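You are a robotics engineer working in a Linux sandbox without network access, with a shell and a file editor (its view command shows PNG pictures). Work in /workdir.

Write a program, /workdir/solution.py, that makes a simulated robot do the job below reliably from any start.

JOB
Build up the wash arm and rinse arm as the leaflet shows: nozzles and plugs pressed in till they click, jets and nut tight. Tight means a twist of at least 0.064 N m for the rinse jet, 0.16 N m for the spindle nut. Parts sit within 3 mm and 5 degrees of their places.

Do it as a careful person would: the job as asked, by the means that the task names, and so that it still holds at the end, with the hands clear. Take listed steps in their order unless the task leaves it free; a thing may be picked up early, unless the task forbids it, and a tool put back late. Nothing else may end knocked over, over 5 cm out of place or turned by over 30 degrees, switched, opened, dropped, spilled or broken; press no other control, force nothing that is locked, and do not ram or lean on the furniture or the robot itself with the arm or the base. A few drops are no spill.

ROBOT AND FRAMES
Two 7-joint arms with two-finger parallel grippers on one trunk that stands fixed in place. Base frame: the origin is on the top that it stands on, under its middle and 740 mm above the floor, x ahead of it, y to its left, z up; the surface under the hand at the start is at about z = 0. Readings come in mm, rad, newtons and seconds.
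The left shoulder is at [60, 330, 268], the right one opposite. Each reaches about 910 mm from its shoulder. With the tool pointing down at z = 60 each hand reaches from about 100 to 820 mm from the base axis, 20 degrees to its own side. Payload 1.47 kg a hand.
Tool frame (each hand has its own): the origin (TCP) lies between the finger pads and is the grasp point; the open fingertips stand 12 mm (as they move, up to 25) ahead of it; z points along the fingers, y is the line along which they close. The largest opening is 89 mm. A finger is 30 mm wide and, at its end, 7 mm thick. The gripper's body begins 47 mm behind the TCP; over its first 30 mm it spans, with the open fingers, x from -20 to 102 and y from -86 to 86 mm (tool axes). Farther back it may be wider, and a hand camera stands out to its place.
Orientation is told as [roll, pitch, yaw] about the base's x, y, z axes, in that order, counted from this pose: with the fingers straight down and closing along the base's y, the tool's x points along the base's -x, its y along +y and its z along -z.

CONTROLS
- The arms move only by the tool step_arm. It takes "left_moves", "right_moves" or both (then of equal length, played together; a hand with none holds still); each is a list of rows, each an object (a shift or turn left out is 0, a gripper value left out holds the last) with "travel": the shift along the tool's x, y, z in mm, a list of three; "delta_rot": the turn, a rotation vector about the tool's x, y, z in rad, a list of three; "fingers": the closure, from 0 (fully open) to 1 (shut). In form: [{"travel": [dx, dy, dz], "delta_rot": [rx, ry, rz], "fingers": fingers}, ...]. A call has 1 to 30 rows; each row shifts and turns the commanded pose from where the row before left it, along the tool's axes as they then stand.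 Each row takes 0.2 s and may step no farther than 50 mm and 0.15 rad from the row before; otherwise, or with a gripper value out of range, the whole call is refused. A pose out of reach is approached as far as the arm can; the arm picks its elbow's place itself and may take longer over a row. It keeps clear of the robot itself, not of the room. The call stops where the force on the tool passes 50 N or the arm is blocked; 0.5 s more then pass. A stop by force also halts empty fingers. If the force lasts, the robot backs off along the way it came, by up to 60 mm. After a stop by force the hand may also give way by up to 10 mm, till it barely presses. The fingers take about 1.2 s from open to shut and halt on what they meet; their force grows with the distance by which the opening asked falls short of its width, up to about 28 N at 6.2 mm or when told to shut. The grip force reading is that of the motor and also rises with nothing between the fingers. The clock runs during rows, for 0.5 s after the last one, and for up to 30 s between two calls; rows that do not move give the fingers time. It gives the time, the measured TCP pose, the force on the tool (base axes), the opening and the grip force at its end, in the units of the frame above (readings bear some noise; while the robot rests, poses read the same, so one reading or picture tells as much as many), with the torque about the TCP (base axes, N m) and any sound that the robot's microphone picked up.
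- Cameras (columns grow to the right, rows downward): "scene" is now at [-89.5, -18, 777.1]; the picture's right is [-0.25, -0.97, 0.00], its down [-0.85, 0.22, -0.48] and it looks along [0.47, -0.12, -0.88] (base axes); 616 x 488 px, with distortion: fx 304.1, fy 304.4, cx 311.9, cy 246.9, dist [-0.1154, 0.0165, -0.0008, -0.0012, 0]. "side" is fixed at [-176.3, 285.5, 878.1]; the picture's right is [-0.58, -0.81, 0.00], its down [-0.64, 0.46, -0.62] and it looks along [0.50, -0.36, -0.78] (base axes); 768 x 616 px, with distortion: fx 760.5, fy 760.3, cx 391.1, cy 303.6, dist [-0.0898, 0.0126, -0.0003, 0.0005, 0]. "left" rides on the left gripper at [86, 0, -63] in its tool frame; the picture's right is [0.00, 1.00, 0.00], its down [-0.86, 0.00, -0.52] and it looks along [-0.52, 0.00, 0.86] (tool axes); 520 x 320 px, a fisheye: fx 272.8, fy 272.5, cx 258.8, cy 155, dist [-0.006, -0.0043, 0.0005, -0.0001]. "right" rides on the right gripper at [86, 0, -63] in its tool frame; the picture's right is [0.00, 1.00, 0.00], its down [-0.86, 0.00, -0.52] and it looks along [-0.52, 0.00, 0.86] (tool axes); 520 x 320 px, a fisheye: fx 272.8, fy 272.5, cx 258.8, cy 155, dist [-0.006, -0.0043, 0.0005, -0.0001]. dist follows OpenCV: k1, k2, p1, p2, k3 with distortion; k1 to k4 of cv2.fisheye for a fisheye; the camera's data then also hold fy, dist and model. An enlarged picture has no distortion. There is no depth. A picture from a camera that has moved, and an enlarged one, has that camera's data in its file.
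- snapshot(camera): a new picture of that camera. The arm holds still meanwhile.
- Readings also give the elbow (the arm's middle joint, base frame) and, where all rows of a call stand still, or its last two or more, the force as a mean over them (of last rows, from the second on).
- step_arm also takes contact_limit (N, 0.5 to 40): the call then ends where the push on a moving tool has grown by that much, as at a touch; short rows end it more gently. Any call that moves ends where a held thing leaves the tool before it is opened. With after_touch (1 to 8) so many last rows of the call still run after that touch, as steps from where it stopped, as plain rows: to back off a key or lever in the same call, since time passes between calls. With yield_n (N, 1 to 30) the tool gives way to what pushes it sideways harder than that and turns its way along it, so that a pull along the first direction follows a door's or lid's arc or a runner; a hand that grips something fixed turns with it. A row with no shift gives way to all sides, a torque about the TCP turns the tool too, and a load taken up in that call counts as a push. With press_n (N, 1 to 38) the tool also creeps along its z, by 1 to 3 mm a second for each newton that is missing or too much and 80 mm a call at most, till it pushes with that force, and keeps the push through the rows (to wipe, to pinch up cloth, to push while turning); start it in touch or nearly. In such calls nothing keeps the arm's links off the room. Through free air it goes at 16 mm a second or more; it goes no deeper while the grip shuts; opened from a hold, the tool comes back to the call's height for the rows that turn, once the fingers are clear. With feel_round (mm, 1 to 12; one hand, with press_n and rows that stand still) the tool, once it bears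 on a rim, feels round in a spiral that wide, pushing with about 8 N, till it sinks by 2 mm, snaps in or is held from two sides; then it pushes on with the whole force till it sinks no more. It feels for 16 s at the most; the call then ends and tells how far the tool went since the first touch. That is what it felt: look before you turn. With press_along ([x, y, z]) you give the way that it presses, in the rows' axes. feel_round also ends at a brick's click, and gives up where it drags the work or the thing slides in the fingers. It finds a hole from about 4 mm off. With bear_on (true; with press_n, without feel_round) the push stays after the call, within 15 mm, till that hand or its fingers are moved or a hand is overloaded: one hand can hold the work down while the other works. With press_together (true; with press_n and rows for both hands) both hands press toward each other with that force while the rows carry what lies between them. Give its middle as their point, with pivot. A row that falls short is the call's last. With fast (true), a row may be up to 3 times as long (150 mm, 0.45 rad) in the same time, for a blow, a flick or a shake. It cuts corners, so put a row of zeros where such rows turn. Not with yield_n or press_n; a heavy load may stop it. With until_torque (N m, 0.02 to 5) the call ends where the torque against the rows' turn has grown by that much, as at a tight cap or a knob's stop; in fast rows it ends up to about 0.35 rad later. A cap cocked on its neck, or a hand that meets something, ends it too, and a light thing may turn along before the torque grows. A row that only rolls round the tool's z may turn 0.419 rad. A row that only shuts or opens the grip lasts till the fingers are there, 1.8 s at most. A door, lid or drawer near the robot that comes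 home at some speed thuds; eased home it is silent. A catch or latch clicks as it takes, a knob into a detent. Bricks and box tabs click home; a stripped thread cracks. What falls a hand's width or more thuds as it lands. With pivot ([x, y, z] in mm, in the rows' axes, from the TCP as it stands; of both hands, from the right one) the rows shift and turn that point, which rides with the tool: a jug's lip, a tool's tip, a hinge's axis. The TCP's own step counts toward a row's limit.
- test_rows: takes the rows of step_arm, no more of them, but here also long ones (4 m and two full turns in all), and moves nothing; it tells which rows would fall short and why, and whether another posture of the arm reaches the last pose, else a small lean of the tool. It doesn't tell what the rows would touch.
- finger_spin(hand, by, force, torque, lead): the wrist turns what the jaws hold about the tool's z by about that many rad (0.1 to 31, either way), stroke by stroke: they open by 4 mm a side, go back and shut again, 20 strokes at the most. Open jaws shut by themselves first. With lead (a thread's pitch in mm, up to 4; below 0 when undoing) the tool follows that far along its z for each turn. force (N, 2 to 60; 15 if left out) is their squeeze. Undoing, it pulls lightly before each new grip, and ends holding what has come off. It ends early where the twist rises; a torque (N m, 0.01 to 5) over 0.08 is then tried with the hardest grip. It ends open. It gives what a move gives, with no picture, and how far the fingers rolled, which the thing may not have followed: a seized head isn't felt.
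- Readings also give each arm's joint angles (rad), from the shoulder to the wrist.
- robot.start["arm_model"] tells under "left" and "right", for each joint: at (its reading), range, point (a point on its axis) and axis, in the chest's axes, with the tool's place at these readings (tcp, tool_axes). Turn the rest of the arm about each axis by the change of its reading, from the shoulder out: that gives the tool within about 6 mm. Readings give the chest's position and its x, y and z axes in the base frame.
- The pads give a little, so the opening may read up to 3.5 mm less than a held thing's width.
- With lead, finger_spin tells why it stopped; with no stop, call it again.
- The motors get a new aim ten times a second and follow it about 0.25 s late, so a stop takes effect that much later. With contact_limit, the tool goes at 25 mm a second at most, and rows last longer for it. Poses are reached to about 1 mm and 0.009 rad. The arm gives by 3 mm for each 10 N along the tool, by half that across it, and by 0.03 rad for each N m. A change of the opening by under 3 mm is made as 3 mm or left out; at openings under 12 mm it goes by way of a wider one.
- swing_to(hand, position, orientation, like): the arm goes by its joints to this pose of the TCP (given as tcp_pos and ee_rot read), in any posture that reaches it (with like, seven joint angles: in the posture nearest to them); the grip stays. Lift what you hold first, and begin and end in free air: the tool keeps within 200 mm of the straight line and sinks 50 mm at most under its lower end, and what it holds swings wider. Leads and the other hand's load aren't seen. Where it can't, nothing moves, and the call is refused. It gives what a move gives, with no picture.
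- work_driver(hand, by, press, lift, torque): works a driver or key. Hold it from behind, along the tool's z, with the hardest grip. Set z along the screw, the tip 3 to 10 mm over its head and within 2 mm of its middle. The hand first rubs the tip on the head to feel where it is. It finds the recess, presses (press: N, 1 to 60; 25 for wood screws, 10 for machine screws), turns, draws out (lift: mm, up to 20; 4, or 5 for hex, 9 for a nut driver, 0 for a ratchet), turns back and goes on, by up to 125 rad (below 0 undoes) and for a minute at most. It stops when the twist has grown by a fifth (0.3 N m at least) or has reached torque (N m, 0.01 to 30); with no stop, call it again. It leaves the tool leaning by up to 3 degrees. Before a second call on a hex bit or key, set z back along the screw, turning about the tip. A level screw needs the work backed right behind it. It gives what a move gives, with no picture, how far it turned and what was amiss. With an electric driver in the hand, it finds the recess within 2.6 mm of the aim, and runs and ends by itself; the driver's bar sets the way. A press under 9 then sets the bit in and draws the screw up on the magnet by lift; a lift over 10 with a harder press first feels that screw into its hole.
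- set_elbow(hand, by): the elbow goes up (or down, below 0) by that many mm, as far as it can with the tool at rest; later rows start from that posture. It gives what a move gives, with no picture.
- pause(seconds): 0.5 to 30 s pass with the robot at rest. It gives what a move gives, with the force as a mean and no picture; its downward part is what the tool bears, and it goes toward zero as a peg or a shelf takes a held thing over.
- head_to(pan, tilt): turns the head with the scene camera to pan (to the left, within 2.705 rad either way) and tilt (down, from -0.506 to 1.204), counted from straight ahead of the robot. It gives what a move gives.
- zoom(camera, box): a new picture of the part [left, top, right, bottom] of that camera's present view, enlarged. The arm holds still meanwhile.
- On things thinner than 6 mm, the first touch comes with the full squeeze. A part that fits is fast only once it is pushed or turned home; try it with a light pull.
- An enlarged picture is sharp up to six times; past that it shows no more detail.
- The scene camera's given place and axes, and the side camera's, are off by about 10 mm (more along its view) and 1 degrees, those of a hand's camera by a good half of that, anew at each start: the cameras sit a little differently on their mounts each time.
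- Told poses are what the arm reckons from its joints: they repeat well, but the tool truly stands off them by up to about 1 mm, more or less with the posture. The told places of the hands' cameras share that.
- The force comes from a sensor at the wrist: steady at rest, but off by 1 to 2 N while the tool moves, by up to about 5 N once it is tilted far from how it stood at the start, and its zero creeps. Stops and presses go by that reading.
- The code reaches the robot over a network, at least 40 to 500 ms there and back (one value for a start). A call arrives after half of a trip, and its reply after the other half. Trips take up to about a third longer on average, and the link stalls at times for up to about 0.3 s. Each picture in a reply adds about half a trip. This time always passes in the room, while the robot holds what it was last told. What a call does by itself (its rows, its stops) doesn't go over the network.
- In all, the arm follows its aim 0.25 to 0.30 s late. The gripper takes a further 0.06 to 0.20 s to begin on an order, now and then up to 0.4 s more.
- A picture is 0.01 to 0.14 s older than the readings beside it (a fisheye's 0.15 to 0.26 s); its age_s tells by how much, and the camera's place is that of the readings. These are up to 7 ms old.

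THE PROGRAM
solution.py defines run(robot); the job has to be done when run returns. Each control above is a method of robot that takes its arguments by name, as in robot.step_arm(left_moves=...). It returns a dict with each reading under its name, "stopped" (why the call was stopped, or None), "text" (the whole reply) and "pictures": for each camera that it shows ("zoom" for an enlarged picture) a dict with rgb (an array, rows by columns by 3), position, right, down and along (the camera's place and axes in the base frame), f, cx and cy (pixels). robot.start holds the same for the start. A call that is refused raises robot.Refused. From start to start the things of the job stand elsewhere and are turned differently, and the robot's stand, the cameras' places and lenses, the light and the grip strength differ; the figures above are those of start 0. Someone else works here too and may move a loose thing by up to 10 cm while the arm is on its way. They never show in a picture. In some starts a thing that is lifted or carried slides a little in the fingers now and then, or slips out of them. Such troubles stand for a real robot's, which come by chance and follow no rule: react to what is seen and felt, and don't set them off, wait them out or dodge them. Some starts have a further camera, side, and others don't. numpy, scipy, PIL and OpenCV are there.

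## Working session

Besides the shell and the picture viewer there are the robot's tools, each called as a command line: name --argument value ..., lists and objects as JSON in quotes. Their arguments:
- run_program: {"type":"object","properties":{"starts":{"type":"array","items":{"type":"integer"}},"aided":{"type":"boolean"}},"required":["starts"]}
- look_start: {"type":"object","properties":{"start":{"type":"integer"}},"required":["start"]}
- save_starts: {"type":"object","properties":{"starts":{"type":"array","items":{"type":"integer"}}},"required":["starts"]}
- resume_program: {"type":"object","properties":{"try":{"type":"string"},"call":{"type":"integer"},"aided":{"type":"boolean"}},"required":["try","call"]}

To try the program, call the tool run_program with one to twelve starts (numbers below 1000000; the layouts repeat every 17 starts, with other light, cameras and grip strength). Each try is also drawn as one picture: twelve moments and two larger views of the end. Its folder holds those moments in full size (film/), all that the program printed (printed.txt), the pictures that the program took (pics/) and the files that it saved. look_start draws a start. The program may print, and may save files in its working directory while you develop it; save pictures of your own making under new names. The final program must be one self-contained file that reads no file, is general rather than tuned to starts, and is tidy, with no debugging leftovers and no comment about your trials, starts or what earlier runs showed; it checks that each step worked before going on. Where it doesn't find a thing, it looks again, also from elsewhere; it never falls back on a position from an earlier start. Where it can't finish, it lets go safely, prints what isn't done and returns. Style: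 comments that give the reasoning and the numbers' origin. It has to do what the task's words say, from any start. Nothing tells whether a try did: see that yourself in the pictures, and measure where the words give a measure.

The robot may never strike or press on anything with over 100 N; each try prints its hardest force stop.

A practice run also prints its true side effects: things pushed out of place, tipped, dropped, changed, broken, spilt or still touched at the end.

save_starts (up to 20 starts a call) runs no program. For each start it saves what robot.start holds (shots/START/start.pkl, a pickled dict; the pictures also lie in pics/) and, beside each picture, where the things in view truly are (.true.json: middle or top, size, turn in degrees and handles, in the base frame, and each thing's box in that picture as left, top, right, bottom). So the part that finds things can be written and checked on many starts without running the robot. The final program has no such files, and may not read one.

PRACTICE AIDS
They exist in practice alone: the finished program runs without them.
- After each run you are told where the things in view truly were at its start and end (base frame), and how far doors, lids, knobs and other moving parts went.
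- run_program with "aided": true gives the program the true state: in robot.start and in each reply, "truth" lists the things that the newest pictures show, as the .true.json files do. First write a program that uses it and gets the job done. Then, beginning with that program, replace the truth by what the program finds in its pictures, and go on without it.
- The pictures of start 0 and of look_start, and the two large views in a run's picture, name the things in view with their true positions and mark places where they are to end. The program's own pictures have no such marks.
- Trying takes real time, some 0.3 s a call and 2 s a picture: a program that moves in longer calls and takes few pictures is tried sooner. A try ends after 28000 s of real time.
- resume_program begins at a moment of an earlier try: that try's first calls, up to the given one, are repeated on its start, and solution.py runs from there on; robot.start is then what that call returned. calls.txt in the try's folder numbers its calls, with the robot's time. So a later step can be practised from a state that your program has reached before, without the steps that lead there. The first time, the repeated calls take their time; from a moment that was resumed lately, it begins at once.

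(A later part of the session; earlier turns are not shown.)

View /tmp/a.png

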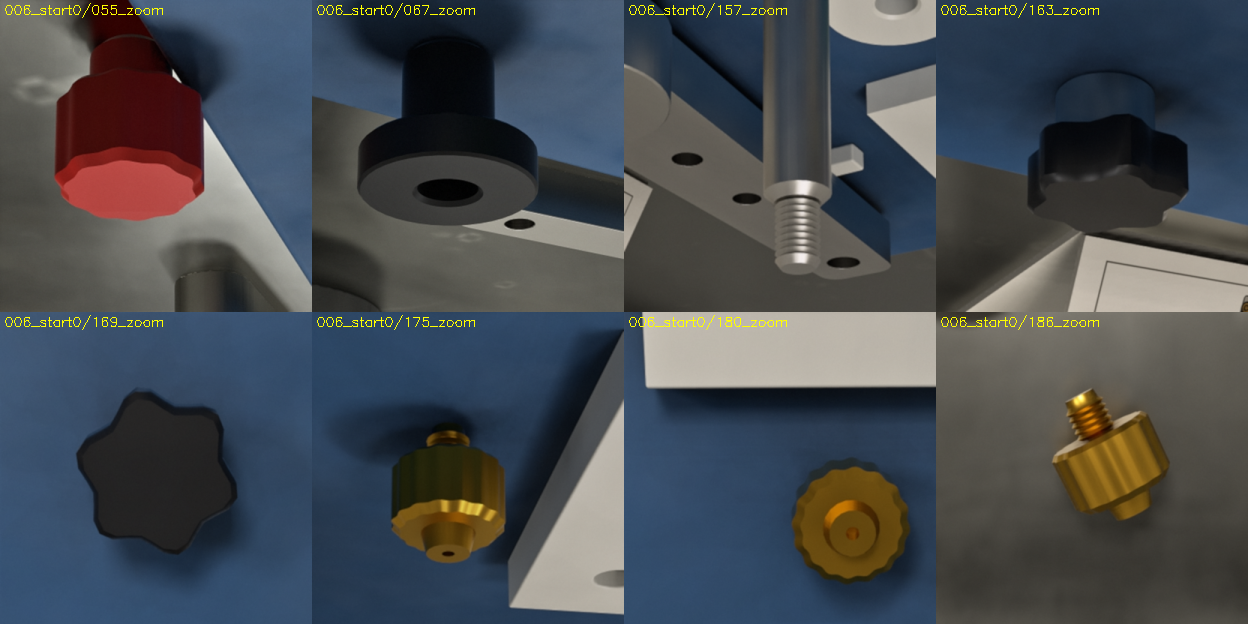

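```bash
cd /workdir && ls -la . src dev && cat src/10_geometry.py src/20_arm.py
```

```text
.:
total 72
drwxr-xr-x  8 agent agent  4096 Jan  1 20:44 .
drwxr-xr-x 22 root  root   4096 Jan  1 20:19 ..
drwxr-xr-x  2 agent agent  4096 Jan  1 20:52 dev
drwxr-xr-x  2 agent agent  4096 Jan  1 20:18 pics
drwxr-xr-x 32 agent agent  4096 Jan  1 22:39 runs
drwxr-xr-x 19 agent agent  4096 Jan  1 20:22 shots
-rw-r--r--  1 agent agent 30834 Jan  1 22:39 solution.py
drwxr-xr-x  2 agent agent  4096 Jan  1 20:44 src
drwxr-xr-x  3 agent agent  4096 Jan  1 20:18 start0

dev:
total 64
drwxr-xr-x 2 agent agent 4096 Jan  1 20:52 .
drwxr-xr-x 8 agent agent 4096 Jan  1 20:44 ..
-rw-r--r-- 1 agent agent 1129 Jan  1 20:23 base0.py
-rwxr-xr-x 1 agent agent  221 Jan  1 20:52 build.sh
-rw-r--r-- 1 agent agent 1646 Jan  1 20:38 cal0.py
-rw-r--r-- 1 agent agent 1183 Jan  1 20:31 cam.py
-rw-r--r-- 1 agent agent 5341 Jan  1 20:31 kin.py
-rw-r--r-- 1 agent agent  791 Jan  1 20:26 mos.py
-rw-r--r-- 1 agent agent  379 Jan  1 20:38 mount0.pkl
-rw-r--r-- 1 agent agent 1622 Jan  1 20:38 rect.py
-rw-r--r-- 1 agent agent 2854 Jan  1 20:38 v0.py
-rw-r--r-- 1 agent agent 5124 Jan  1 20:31 xp.py
-rw-r--r-- 1 agent agent 4527 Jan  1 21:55 xq.py

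src:
total 40
drwxr-xr-x 2 agent agent  4096 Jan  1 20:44 .
drwxr-xr-x 8 agent agent  4096 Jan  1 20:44 ..
-rw-r--r-- 1 agent agent  4914 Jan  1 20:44 10_geometry.py
-rw-r--r-- 1 agent agent  7471 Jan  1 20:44 20_arm.py
-rw-r--r-- 1 agent agent  1212 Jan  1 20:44 30_bench.py
-rw-r--r-- 1 agent agent 11388 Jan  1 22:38 40_motion.py
import cv2
import numpy as np
from scipy import ndimage
from scipy.optimize import least_squares
from scipy.spatial.transform import Rotation

HANDS = ("left", "right")
OTHER = {"left": "right", "right": "left"}
UP = np.array([0.0, 0.0, 1.0])
TOOL_DOWN = np.diag([-1.0, 1.0, -1.0])


class Trouble(Exception):
    """A step didn't work out; it may be tried again after a fresh look."""


class NoWay(Trouble):
    """No posture or path was found; nothing has moved."""


# ---------------------------------------------------------------- geometry

def norm(v):
    return np.linalg.norm(v, axis=-1)


def unit(v):
    v = np.asarray(v, float)
    return v / np.maximum(norm(v), 1e-12)[..., None]


def level(v):
    return np.array([v[0], v[1], 0.0])


def wrap(angle, period=2 * np.pi):
    return (angle + period / 2) % period - period / 2


def heading(v):
    return np.arctan2(v[1], v[0])


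def toward(angle):
    return np.array([np.cos(angle), np.sin(angle), 0.0])


def angle_between(a, b):
    return np.arccos(np.clip(unit(a) @ unit(b), -1, 1))


def turn(vector):
    return cv2.Rodrigues(np.array(vector, float))[0]


def turn_of(matrix):
    return Rotation.from_matrix(matrix).as_rotvec()


def shortest_turn(a, b):
    """The least rotation that takes direction a to direction b."""
    axis = np.cross(unit(a), unit(b))
    if norm(axis) < 1e-9:
        axis = np.cross(a, np.eye(3)[np.argmin(np.abs(a))])
    return turn(unit(axis) * angle_between(a, b))


def about_z(a):
    c, s = np.cos(a), np.sin(a)
    m = np.zeros(np.shape(a) + (3, 3))
    m[..., 0, 0], m[..., 0, 1], m[..., 1, 0], m[..., 1, 1], m[..., 2, 2] = c, -s, s, c, 1
    return m


def about_y(a):
    c, s = np.cos(a), np.sin(a)
    m = np.zeros(np.shape(a) + (3, 3))
    m[..., 0, 0], m[..., 0, 2], m[..., 2, 0], m[..., 2, 2], m[..., 1, 1] = c, s, -s, c, 1
    return m


def aim(yaw, pitch=0.0, roll=0.0):
    """Tool axes, from degrees. At 0 the fingers point down and the camera looks forward;
    a pitch above 0 swings the fingers forward and the camera down, one below 0 lifts the camera."""
    yaw, pitch, roll = np.radians([yaw, pitch, roll])
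    return about_z(yaw) @ about_y(-pitch) @ turn([roll, 0, 0]) @ TOOL_DOWN


class Pose:
    """A place p and axes R (as columns). Calling it takes points from its frame to the outer one."""

    def __init__(self, p, R=None):
        self.p = np.array(p, float)
        self.R = np.eye(3) if R is None else np.array(R, float)

    def __call__(self, points):
        return np.asarray(points, float) @ self.R.T + self.p

    def __mul__(self, other):
        return Pose(self(other.p), self.R @ other.R)

    def __add__(self, shift):
        return Pose(self.p + shift, self.R)

    def local(self, points):
        return (np.asarray(points, float) - self.p) @ self.R

    def inverse(self):
        return Pose(-self.R.T @ self.p, self.R.T)

    def turned(self, rotation, pivot):
        return Pose(pivot + rotation @ (self.p - pivot), rotation @ self.R)

    x = property(lambda self: self.R[:, 0])
    y = property(lambda self: self.R[:, 1])
    z = property(lambda self: self.R[:, 2])


class Solid:
    """A box, or a cylinder along z, between the corners low and high in the frame of a pose."""

    def __init__(self, low, high, pose=None, cylinder=False):
        low, high = np.array(low, float), np.array(high, float)
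        self.pose = (pose or Pose([0, 0, 0])) * Pose((low + high) / 2)
        self.half, self.cylinder = np.abs(high - low) / 2, cylinder

    def moved(self, pose):
        return Solid(-self.half, self.half, pose * self.pose, self.cylinder)

    def distance(self, points):
        """Signed distance of points from the surface."""
        c = np.abs(self.pose.local(points))
        if self.cylinder:
            d = [np.hypot(c[..., 0], c[..., 1]) - self.half[0], c[..., 2] - self.half[2]]
        else:
            d = [c[..., i] - self.half[i] for i in range(3)]
        return np.sqrt(sum(np.maximum(e, 0) ** 2 for e in d)) + np.minimum(np.maximum.reduce(d), 0)

    def skin(self, spacing):
        """Points all over the surface."""
        grid = np.stack(np.meshgrid(*[np.linspace(-1, 1, 2 + int(2 * h / spacing)) for h in self.half]), -1).reshape(-1, 3)
        grid = grid[np.abs(grid).max(1) > 0.999]
        if self.cylinder:
            grid[:, :2] = unit(grid[:, :2]) * np.abs(grid[:, :2]).max(1, keepdims=True)
        return self.pose(grid * self.half)


def cylinder(radius, low, high, pose=None):
    return Solid([-radius, -radius, low], [radius, radius, high], pose, True)


def gap(points, solids, far=60.0):
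    """The least distance between points and solids, or `far` where it is more."""
    points = points.reshape(-1, 3)
    middle = (points.min(0) + points.max(0)) / 2
    size = norm(points - middle).max()
    return min([far] + [s.distance(points).min() for s in solids if s.distance(middle) < size + far])


# ---------------------------------------------------------------- the arms' build

# Offsets from joint to joint, and on to the TCP, with all joints at 0: start["arm_model"] folded back
# to that posture. The joints turn about z and y by turns; the left arm mirrors the right one.
SHOULDER = {"left": np.array([60.0, 330.0, 268.0]), "right": np.array([60.0, -330.0, 268.0])}
MIRROR = {"left": -1.0, "right": 1.0}
LINK = np.array([[0, 0, 0], [0, 0, 293], [52.5, 0, 0], [-77.5, 0, 342.5], [0, 0, 0], [-76, 0, 97], [0, 0, 149.8]])
JOINT_LOW = np.array([-3.054, -2.024, -3.054, -0.052, -3.054, -1.658, -3.054])
JOINT_HIGH = np.array([3.054, 2.059, 3.054, 3.159, 3.054, 3.106, 3.054])
HALF_TURN = np.diag([-1.0, -1.0, 1.0])

# Balls that cover the links as the head camera shows them: link, centre from that link's joint, radius.
ARM_BALLS = np.array([
    [0, 0, 0, -240, 62], [0, 0, 0, -180, 55], [0, 0, 0, -120, 52], [0, 0, 0, -60, 52], [0, 0, -35, 0, 54],
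    [0, 0, 20, 0, 52], [1, 0, 85, 0, 52], [1, 0, 95, 60, 46], [1, 0, 80, 120, 48], [1, 0, 15, 135, 50],
    [1, 0, 0, 190, 48], [2, 0, 0, -55, 48], [2, 35, 5, -15, 54], [2, 52, -30, 0, 48], [3, 0, -80, 0, 56],
    [3, -40, -82, 40, 48], [3, -75, -65, 80, 46], [3, -77, -5, 80, 48], [3, -77, 0, 135, 46], [3, -77, 0, 185, 46],
    [4, 0, -5, -115, 46], [4, 0, -55, -85, 36], [4, 0, -65, -40, 34], [4, 0, -55, 0, 42], [5, 0, 0, 0, 46],
    [5, -40, 0, 0, 46], [5, -76, 0, -20, 46], [5, -76, 0, 25, 44], [5, -76, 0, 70, 42]])

FULL_OPENING = 88.7
FINGER_HALF = 15.5      # half a finger's width
CAMERA_AT = np.array([86.0, 0.0, -63.0])
CAMERA_AXES = np.array([[0, -0.856, -0.517], [1, 0, 0], [0, -0.517, 0.856]])


def tip_depth(opening):
    """How far the fingertips stand ahead of the TCP, measured by touching the table."""
    return float(np.interp(opening, [30, 40, 55, 70, 80, 88.7], [25.0, 24.2, 22.1, 19.0, 15.9, 12.2]))


def finger_solids(opening):
    """Pad, back plate and knuckle of each finger in the tool frame, as the other hand's camera shows them."""
    tip, y = tip_depth(opening), opening / 2
    return [Solid([-wide, side * (y + inner), tip - back], [wide, side * (y + outer), tip - front])
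            for side in (1, -1)
            for wide, inner, outer, front, back in ((FINGER_HALF, 0, 7, 0, 42), (11, 7, 12, 5, 42), (15, 0, 26, 40, 75),
                                                    (8, 26, 43, 48, 100))]


# The gripper's body, the box on its back, the camera and its bracket.
BODY_SOLIDS = [Solid([-22, -50, -80], [30, 50, -47]), Solid([-30, -50, -115], [34, 50, -80]), cylinder(44, -160, -115),
               Solid([-58, -22, -122], [-30, 22, -79]), Solid([72, -15, -100], [111, 15, -63]),
               Solid([30, -8, -128], [84, 8, -86])]
BODY_SKIN = np.concatenate([s.skin(8) for s in BODY_SOLIDS])


def hand_solids(opening):
    return finger_solids(opening) + BODY_SOLIDS


def hand_skin(opening):
    fingers = finger_solids(opening)
    return np.concatenate([s.skin(4 if i % 4 < 2 else 7) for i, s in enumerate(fingers)] + [BODY_SKIN])


def hand_balls(opening):
    """A coarse cover of the hand (x, y, z, radius in the tool frame) for moves through free air."""
    tip, y = tip_depth(opening), opening / 2
    balls = [[0, 0, -125, 48], [-42, 0, -100, 30], [92, 0, -81, 27], [55, 0, -107, 22]]
    for side in (1, -1):
        balls += [[3, side * 20, -75, 40], [0, side * (y + 4), tip - 12, 20], [0, side * (y + 10), tip - 42, 24],
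                  [0, side * (y + 26), tip - 72, 28]]
    return np.array(balls, float)


def chain(hand, q):
    """The axes of the seven links, and the places of the seven joints and the TCP, for postures q[..., 7]."""
    q = np.asarray(q, float)
    axes, places = [], [np.broadcast_to(SHOULDER[hand], q.shape[:-1] + (3,))]
    for i in range(7):
        step = about_y(q[..., i]) if i % 2 else about_z(MIRROR[hand] * q[..., i])
        axes.append(axes[-1] @ step if i else step)
        places.append(places[-1] + axes[-1] @ LINK[i])
    return np.stack(axes, -3), np.stack(places, -2)


def tool_pose(hand, q):
    axes, places = chain(hand, q)
    return Pose(places[7], axes[6] @ HALF_TURN)


def jacobian(hand, q):
    axes, places = chain(hand, q)
    a = np.stack([axes[..., i, :, 1] if i % 2 else MIRROR[hand] * axes[..., i, :, 2] for i in range(7)], -2)
    shift = np.cross(a, places[..., 7:, :] - places[..., :7, :]) / 1000
    return np.swapaxes(np.concatenate([shift, a], -1), -1, -2)


def joint_room(q):
    return np.minimum(q - JOINT_LOW, JOINT_HIGH - q).min(-1)


def postures(hand, pose, count=200):
    """The postures that reach a tool pose. With the last joint stepped through its range the wrist's place
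    is known; its distance from the shoulder gives the elbow's angle, and the other joints follow."""
    m = MIRROR[hand]
    q7 = np.linspace(JOINT_LOW[6], JOINT_HIGH[6], count)
    R6 = pose.R @ HALF_TURN @ about_z(-m * q7)
    wrist = pose.p - R6 @ (LINK[5] + LINK[6]) - SHOULDER[hand]
    upper, fore = LINK[1] + LINK[2], LINK[3]
    a, b = norm(upper), norm(fore)
    found = []
    with np.errstate(invalid="ignore", divide="ignore"):
        q4 = (np.arctan2(upper[0], upper[2]) - np.arctan2(fore[0], fore[2])
              + np.arccos((norm(wrist) ** 2 - a * a - b * b) / (2 * a * b)))
        e = about_y(-q4) @ upper + fore
        g = np.einsum("nji,nj->ni", R6, wrist)
        first = np.arcsin(-g[:, 1] / e[:, 0])
        for q5 in (first, wrap(np.pi - first)):
            q6 = wrap(np.arctan2(e[:, 0] * np.cos(q5), e[:, 2]) - np.arctan2(g[:, 0], g[:, 2]))
            R3 = R6 @ about_y(-q6) @ about_z(-q5) @ about_y(-q4)
            for s in (1, -1):
                q1 = np.arctan2(s * R3[:, 1, 2], s * R3[:, 0, 2])
                q3 = np.arctan2(s * R3[:, 2, 1], -s * R3[:, 2, 0])
                q2 = s * np.arccos(R3[:, 2, 2].clip(-1, 1))
                found.append(np.stack([m * q1, q2, m * q3, q4, m * q5, q6, q7], 1))
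        q = np.concatenate(found)
        return q[joint_room(q) > 0.12]


def follow(hand, q, goal):
    """The postures that step_arm goes through on a straight move: it takes the least joint motion.
    None where the move would run into a joint's end or out of reach."""
    start = tool_pose(hand, q)
    shift, twist = goal.p - start.p, turn_of(goal.R @ start.R.T)
    steps = 1 + int(max(norm(shift) / 15, norm(twist) / 0.06))
    path = [np.array(q, float)]
    for share in np.r_[np.arange(1, steps + 1) / steps, 1]:
        now, J = tool_pose(hand, path[-1]), jacobian(hand, path[-1])
        error = np.r_[(start.p + share * shift - now.p) / 1000, turn_of(turn(share * twist) @ start.R @ now.R.T)]
        path.append(path[-1] + J.T @ np.linalg.solve(J @ J.T + 1e-5 * np.eye(6), error))
    path = np.array(path)
    smooth = np.abs(np.diff(path, axis=0)).max() < 0.25 and norm(tool_pose(hand, path[-1]).p - goal.p) < 1
    return path if smooth and joint_room(path).min() > min(0.06, joint_room(path[0]) - 0.005) else None


def arm_balls(hand, q, tool_balls):
    """Centres [..., n, 3] and radii [n] of the balls that cover an arm and what is fixed to its tool."""
    axes, places = chain(hand, q)
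    link = ARM_BALLS[:, 0]
    arm = places[..., link, :] + (axes[..., link, :, :] @ (ARM_BALLS[:, 1:4] * [1, MIRROR[hand], 1])[..., None])[..., 0]
    tool = places[..., 7:, :] + tool_balls[:, :3] @ np.swapaxes(axes[..., 6, :, :] @ HALF_TURN, -1, -2)
    return np.concatenate([arm, tool], -2), np.r_[ARM_BALLS[:, 4], tool_balls[:, 3]]
```

```bash
cd /workdir && cat src/30_bench.py src/40_motion.py dev/xq.py dev/build.sh
```

```text
# ---------------------------------------------------------------- the bench

MAT_TOP, RACK_TOP = 8.0, 20.0
CLUTTER_TOP = 44.0      # no loose part stands higher than this

# What is fixed, in the frame of the mat (origin on the table under its middle), measured in calibrated pictures.
MAT = Solid([-170, -340, -10], [170, 340, MAT_TOP])
RACKS = {"left": Solid([-80, 176, MAT_TOP], [70, 320, RACK_TOP]), "right": Solid([-80, -322, MAT_TOP], [15, -230, RACK_TOP])}
RESTS = [Solid([x - 31, y - 5, MAT_TOP], [x + 31, y + 5, 16]) for x, y in ((-130, 20), (-130, -180), (122, 218), (122, -18))]
TABLE = Solid([-900, -1500, -100], [900, 900, 0])
SURROUNDINGS = [
    Solid([-1500, 600, -100], [900, 900, 2000]),                                    # the wall on the left
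    Solid([420, -1500, -100], [900, 900, 2000]),                                    # the wall ahead
    Solid([0, -225, -5], [200, 225, 315], Pose([188, 0, 0], about_y(0.52))),        # the leaflet on its stand
    Solid([-400, -1500, 0], [300, -630, 400])]                                      # the next work place
MAST = [Solid([-120, -52, 0], [75, 52, 170]), Solid([-220, -55, 0], [30, 55, 760]), Solid([-260, -110, 700], [-20, 110, 950])]


# ---------------------------------------------------------------- planning

NO_BALLS = np.zeros((0, 4))
FIRST_MOVING, FIRST_WRIST, FIRST_TOOL = 4, 20, len(ARM_BALLS)     # places in the list of an arm's balls
JOINT_WEIGHT = np.array([1.0, 1.2, 0.8, 1.0, 0.6, 0.6, 0.3])
EASY_POSTURE = np.array([0.3, -0.1, 0.0, 2.0, 0.0, 1.3, 0.0])       # elbow up, hand down in front


class Space:
    """The room that one arm has while the other stands still.

    `solids` are kept clear of by the whole arm. Near the work the hand itself is left out of that
    (`close`), as its true shape is checked against the parts there."""

    def __init__(self, hand, tool_balls, solids, other_balls):
        self.hand, self.tool_balls, self.solids = hand, tool_balls, solids
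        self.other, self.other_radii = other_balls

    def clearance(self, q, close=False):
        """The least distance to anything, less the margin that each kind of thing is given."""
        centres, radii = arm_balls(self.hand, q, self.tool_balls)
        moving = slice(FIRST_MOVING, FIRST_TOOL if close else None)
        c, r = centres[..., moving, :], radii[moving]
        least = (c[..., 2] - r).min(-1) - CLUTTER_TOP - 6
        for solid in self.solids:
            least = np.minimum(least, (solid.distance(c) - r).min(-1) - 15)
        least = np.minimum(least, self.between(c, r, self.other, self.other_radii) - 15)
        if close:       # the hand may come near the other hand, but not near the other arm
            least = np.minimum(least, self.between(centres[..., FIRST_TOOL:, :], radii[FIRST_TOOL:],
                                                   self.other[:FIRST_TOOL], self.other_radii[:FIRST_TOOL]) - 12)
        own = self.between(centres[..., FIRST_WRIST:, :], radii[FIRST_WRIST:], centres[..., :11, :], radii[:11])
        folded = self.between(centres[..., FIRST_TOOL:, :], radii[FIRST_TOOL:], centres[..., 11:21, :], radii[11:21])
        return np.minimum(least, np.minimum(own, folded) - 10)

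    @staticmethod
    def between(a, a_radii, b, b_radii):
        squares = (a * a).sum(-1)[..., :, None] + (b * b).sum(-1)[..., None, :] - 2 * a @ np.swapaxes(b, -1, -2)
        return (np.sqrt(np.maximum(squares, 0)) - a_radii[:, None] - b_radii).min((-1, -2))

    def ranked(self, pose, near, close=True):
        """The free postures for a tool pose with their costs, the best first."""
        q = postures(self.hand, pose)
        q = q[(np.abs(q[:, 0]) < 2.6) & (np.abs(q[:, 2]) < 2.4) & (q[:, 3] > 0.55)]
        if len(q):
            room = self.clearance(q, close)
            q, room = q[room > 0], room[room > 0]
        if not len(q):
            return q, np.zeros(0)
        agility = np.linalg.svd(jacobian(self.hand, q), compute_uv=False)[:, -1]
        cost = (0.5 * norm((q - near) * JOINT_WEIGHT) + 0.5 * norm(((q - EASY_POSTURE) * JOINT_WEIGHT)[:, :6])
                + np.maximum(25 - room, 0) / 15 + 4 * np.maximum(0.45 - joint_room(q), 0) + 25 * np.maximum(0.09 - agility, 0))
        order = np.argsort(cost)
        return q[order], cost[order]

    def line(self, q, poses, close=True):
        """The posture after straight moves through the poses, or None where the arm can't make them."""
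        floor = min(0.0, float(self.clearance(q, close)) - 1) - 4
        for pose in poses:
            path = follow(self.hand, q, pose)
            if path is None or self.clearance(path, close).min() < floor:
                return None
            q = path[-1]
        return q

    def entry(self, poses, near, tries=6):
        """A posture in free air at poses[0] from which straight moves lead through the rest, and its cost."""
        q, cost = self.ranked(poses[-1], near)
        tried = []
        for candidate, price in zip(q, cost):
            if any(np.abs(candidate - t).max() < 0.2 for t in tried):
                continue
            start = self.line(candidate, poses[-2::-1])
            if start is not None and self.clearance(start) > 0:
                return start, price
            tried.append(candidate)
            if len(tried) == tries:
                break
        return None, np.inf

    def free(self, a, b, floor):
        steps = 2 + int(np.abs((b - a) * JOINT_WEIGHT).sum() / 0.035)
        return self.clearance(np.linspace(a, b, steps)).min() >= floor

    def path(self, start, goal, rng):
        """Postures to swing through, each leg straight in the joints (two trees grown at random till they meet)."""
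        floor = min(0.0, float(self.clearance(start)) - 2)
        if self.free(start, goal, floor):
            return [goal]
        trees = [([start], [-1]), ([goal], [-1])]
        for count in range(1500):
            grown, met = trees[count % 2], trees[1 - count % 2]
            spread = 0.25 + min(count, 300) / 300
            wish = np.clip(start + rng.random() * (goal - start) + rng.normal(size=7) * spread, JOINT_LOW + 0.15, JOINT_HIGH - 0.15)
            i = int(norm((np.array(grown[0]) - wish) * JOINT_WEIGHT).argmin())
            step = wish - grown[0][i]
            new = grown[0][i] + step * min(1, rng.uniform(0.15, 0.8) / norm(step * JOINT_WEIGHT))
            if self.clearance(new) < max(floor, -3) or not self.free(grown[0][i], new, floor):
                continue
            grown[0].append(new)
            grown[1].append(i)
            j = int(norm((np.array(met[0]) - new) * JOINT_WEIGHT).argmin())
            if self.free(new, met[0][j], floor):
                legs = self.branch(grown, len(grown[0]) - 1)[::-1] + self.branch(met, j)
                return self.shortened(legs[::-1] if count % 2 else legs, floor)
        return None

    @staticmethod
    def branch(tree, i):
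        nodes = []
        while i >= 0:
            nodes.append(tree[0][i])
            i = tree[1][i]
        return nodes

    def shortened(self, legs, floor):
        kept, i = [], 0
        while i < len(legs) - 1:
            i = next(j for j in range(len(legs) - 1, i, -1) if j == i + 1 or self.free(legs[i], legs[j], floor))
            kept.append(legs[i])
        return kept


# ---------------------------------------------------------------- the robot

class Rig:
    """The robot's controls in the base frame, with every move checked against the room first."""

    def __init__(self, robot):
        self.robot, self.state = robot, robot.start
        self.solids = list(MAST)                            # what the arms keep clear of
        self.load = {hand: NO_BALLS for hand in HANDS}      # balls round what a hand carries, in its tool frame
        self.rng = np.random.default_rng(0)
        self.heard = ""

    def call(self, control, **arguments):
        reply = getattr(self.robot, control)(**arguments)
        if "left_tcp_pos" in reply:
            self.state = reply
        self.heard += reply["text"].lower()
        return reply

    def pose(self, hand):
        return Pose(self.state[hand + "_tcp_pos"], Rotation.from_euler("xyz", self.state[hand + "_ee_rot"]).as_matrix() @ TOOL_DOWN)

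    def joints(self, hand):
        return np.array(self.state[hand + "_joint angles"], float)

    def opening(self, hand):
        return self.state[hand + "_gripper_width"]

    def force(self, hand):
        return np.array(self.state[hand + "_contact_force"], float)

    def tool_balls(self, hand, opening=None):
        return np.concatenate([hand_balls(self.opening(hand) if opening is None else opening), self.load[hand]])

    def space(self, hand, opening=None, other_at=None):
        other = OTHER[hand]
        balls = arm_balls(other, self.joints(other) if other_at is None else other_at, self.tool_balls(other))
        return Space(hand, self.tool_balls(hand, opening), self.solids, balls)

    def rows(self, hand, goal, step=45.0, twist_step=0.14):
        now = self.pose(hand)
        twist = turn_of(now.R.T @ goal.R)
        count = 1 + int(max(norm(goal.p - now.p) / step, norm(twist) / twist_step))
        return [{"travel": (turn(twist * k / count).T @ now.R.T @ (goal.p - now.p) / count).tolist(),
                 "delta_rot": (twist / count).tolist()} for k in range(count)]

    def play(self, hand, rows, **options):
        for first in range(0, len(rows), 30):
            reply = self.call("step_arm", **{hand + "_moves": rows[first:first + 30]}, **options)
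            if reply["stopped"]:
                break
        return reply["stopped"]

    def move(self, hand, goal, step=45.0, twist_step=0.14, **options):
        """A straight move. Gives the reason where it was stopped."""
        if self.space(hand).line(self.joints(hand), [goal]) is None:
            raise NoWay(f"the {hand} arm has no room for a straight move")
        return self.play(hand, self.rows(hand, goal, step, twist_step), **options)

    def shift(self, hand, by, step=45.0, **options):
        return self.move(hand, self.pose(hand) + np.array(by, float), step, **options)

    def settle(self, hand, goal, within=0.25):
        """Friction leaves the tool up to a millimetre off its aim; the readings show that, so it is taken out."""
        for _ in range(3):
            now = self.pose(hand)
            if norm(goal.p - now.p) < within and norm(turn_of(now.R.T @ goal.R)) < 0.004:
                break
            self.play(hand, self.rows(hand, goal) + [{"travel": [0, 0, 0]}])

    def rest(self, hand, rows=2, **options):
        return self.play(hand, [{"travel": [0, 0, 0]}] * rows, **options)

    def fingers(self, hand, opening):
        self.play(hand, [{"fingers": float(np.clip(1 - opening / FULL_OPENING, 0, 1))}])
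        return self.opening(hand)

    def swing(self, hand, goal):
        """Goes through free air to a posture."""
        for _ in range(3):
            legs = self.space(hand).path(self.joints(hand), goal, self.rng)
            if legs is None:
                break
            try:
                for leg in legs:
                    self.swing_leg(hand, leg)
                return
            except self.robot.Refused:
                continue
        raise NoWay(f"the {hand} arm finds no path")

    def swing_leg(self, hand, goal, longest=0.7):
        """swing_to takes a short leg straight in the joints, as it was checked; on a long one it may pick a way of
        its own or refuse. So legs are cut up, and more finely where one is refused."""
        start = self.joints(hand)
        count = int(np.ceil(np.abs((goal - start) * [1, 1, 1, 1, 1, 1, 0.5]).max() / longest - 0.01))
        for q in np.linspace(start, goal, count + 1)[1:]:
            pose = tool_pose(hand, q)
            try:
                reply = self.call("swing_to", hand=hand, position=pose.p.tolist(), like=q.tolist(),
                                  orientation=Rotation.from_matrix(pose.R @ TOOL_DOWN).as_euler("xyz").tolist())
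            except self.robot.Refused:
                if longest < 0.2:
                    raise
                return self.swing_leg(hand, goal, longest / 2)
            if reply["stopped"]:
                raise Trouble(f"the {hand} arm met something on its way")

    def enter(self, hand, poses):
        """Goes to poses[0], in a posture from which straight moves lead through the other poses."""
        start, _ = self.space(hand).entry(poses, self.joints(hand))
        if start is None:
            raise NoWay(f"the {hand} arm has no posture for this")
        self.swing(hand, start)


# ---- experiment helpers
import pickle, time
np.set_printoptions(precision=2,suppress=True,linewidth=160)
class XRig(Rig):
    def __init__(s,robot,bench):
        super().__init__(robot); s.log=[]; s.bench=Pose([*bench,0]); s.solids+=[o.moved(s.bench) for o in SURROUNDINGS]
        s.intr={c:robot.start['pictures'][c] for c in robot.start.get('pictures',{})}; s.truth=robot.start.get('truth',[])
    def call(s,control,**a):
        t0=s.state['time_s']; q0={h:s.joints(h) for h in HANDS}
        try: r=super().call(control,**a)
        except s.robot.Refused as e: print('   REFUSED',control,e); raise
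        if control=='swing_to' and 0: h=a['hand']; print('swing dq %.2f dt %.1f'%(np.abs(s.joints(h)-q0[h]).max(),s.state['time_s']-t0), np.abs(s.joints(h)-a['like']).max())
        if r.get('stopped'): print('   STOP',r['stopped'][:100])
        known=('time_s','left_','right_','chest','head pan','hardest press','stops so far','left joints','right joints','taken','stopped in')
        for l in r['text'].split('\n'):
            if not l.startswith(known) and 'times; it has' not in l: print('   >>',l)
        if r.get('truth') and r.get('pictures'): s.truth=r['truth']
        return r
    def show(s,h,tag=''):
        L=s.state; print(tag,h[0],'t',L['time_s'],'p',L[h+'_tcp_pos'],'r',L[h+'_ee_rot'],'F',L[h+'_contact_force'],'T',L[h+'_torque'],'w',s.opening(h),L[h+'_gripper_force'])
    def look(s,c,P,rad,tag=''):
        if c not in s.intr: s.intr[c]=s.robot.snapshot(camera=c)['pictures'][c]
        p=s.intr[c]
        if c in HANDS: T=s.pose(c)*Pose(CAMERA_AT,CAMERA_AXES)
        else: T=Pose(p['position'],np.stack([p['right'],p['down'],p['along']],1))
        v=T.local(P)[None]
        K=np.array([[p['f'],0,p['cx']],[0,p['fy'],p['cy']],[0,0,1]])
        if p['model']=='fisheye': uv=cv2.fisheye.projectPoints(v[None],np.zeros(3),np.zeros(3),K,np.array(p['dist']))[0].ravel()
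        else: uv=cv2.projectPoints(v,np.zeros(3),np.zeros(3),K,np.array(p['dist']))[0].ravel()
        a=rad/np.linalg.norm(v)*p['f']; H,W=p['rgb'].shape[:2]
        r=s.call('zoom',camera=c,box=[max(0,int(uv[0]-a)),max(0,int(uv[1]-a)),min(W,int(uv[0]+a)),min(H,int(uv[1]+a))])
        s.log.append(dict(tag=tag,cam=c,pic=r['pictures']['zoom'],poses={h:(s.pose(h).p,s.pose(h).R) for h in HANDS},w={h:s.opening(h) for h in HANDS}))
    def move(s,h,goal,step=45.0,twist_step=0.14,**o):
        sp=s.space(h)
        if sp.line(s.joints(h),[goal]) is None:
            p=follow(h,s.joints(h),goal); c=None if p is None else sp.clearance(p,True).min()
            print('   line?',c,s.joints(h))
            if c is None or c<-16: raise NoWay('line')
        return s.play(h,s.rows(h,goal,step,twist_step),**o)
    def save(s): pickle.dump(s.log,open('log.pkl','wb'))
    def tell(s,*names):
        print('   truth:','; '.join(f"{t['name']} {t['centre']} y{t['yaw']} t{t['tilt']}" for t in s.truth if any(n in t['name'] for n in names)))
    def at(s,name,k=0): return np.array([t for t in s.truth if t['name']==name][k]['centre'],float)
    def goto(s,h,cands,up=90):
        "cheapest of candidate poses; hover `up` above"
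        sp=s.space(h); best=min(((sp.entry([T+UP*up,T],s.joints(h)),T) for T in cands),key=lambda x:x[0][1])
        if best[0][0] is None: raise NoWay('none')
        s.swing(h,best[0][0]); return best[1]
PARK={'left':np.array([0.5,-0.5,0.0,1.6,0,1.6,-2.2]),'right':np.array([0.3,-0.6,0.0,1.7,0,1.6,-2.2])}
def grip_pose(low,R,width):
    "tool pose with the lowest pad corner at `low`"
    s=R[2,0]   # how far tool x points up
    x=-np.clip(s/0.5,-1,1)*(FINGER_HALF-1.0)
    return Pose(np.array(low,float)-R@np.array([x,0,tip_depth(width)]),R)
def seen(rig,*names):
    r=rig.call('snapshot',camera='side' if 'side' in rig.intr else 'scene'); rig.tell(*names)
def pick(rig,h,low,width,pitch,yaws,margin=14,up=70):
    rig.fingers(h,min(88,width+margin))
    T=rig.goto(h,[grip_pose(low,aim(y,pitch),width) for y in yaws],up)
    rig.settle(h,T+UP*up); rig.move(h,T+UP*8); rig.move(h,T,step=2,contact_limit=6); rig.settle(h,T); rig.show(h,'at')
    rig.fingers(h,0); rig.rest(h,2); rig.show(h,'gripped'); return T
def both(rig,dl,dr,n=1,rest=2,**o):
    z=[{'travel':[0,0,0]}]*rest
    return rig.call('step_arm',left_moves=[{'travel':(rig.pose('left').R.T@np.array(dl,float)/n).tolist()}]*n+z,right_moves=[{'travel':(rig.pose('right').R.T@np.array(dr,float)/n).tolist()}]*n+z,**o)
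def high(rig,z=60): print([(t['name'][:7],t['centre'],t['tilt'],t['yaw']) for t in rig.truth if t['centre'][2]>z])
#!/bin/bash
# usage: dev/build.sh runfile
cd /workdir && cat src/10_geometry.py src/20_arm.py src/30_bench.py src/40_motion.py dev/xq.py "$1" > solution.py && python3 -c "import ast;ast.parse(open('solution.py').read())"
```

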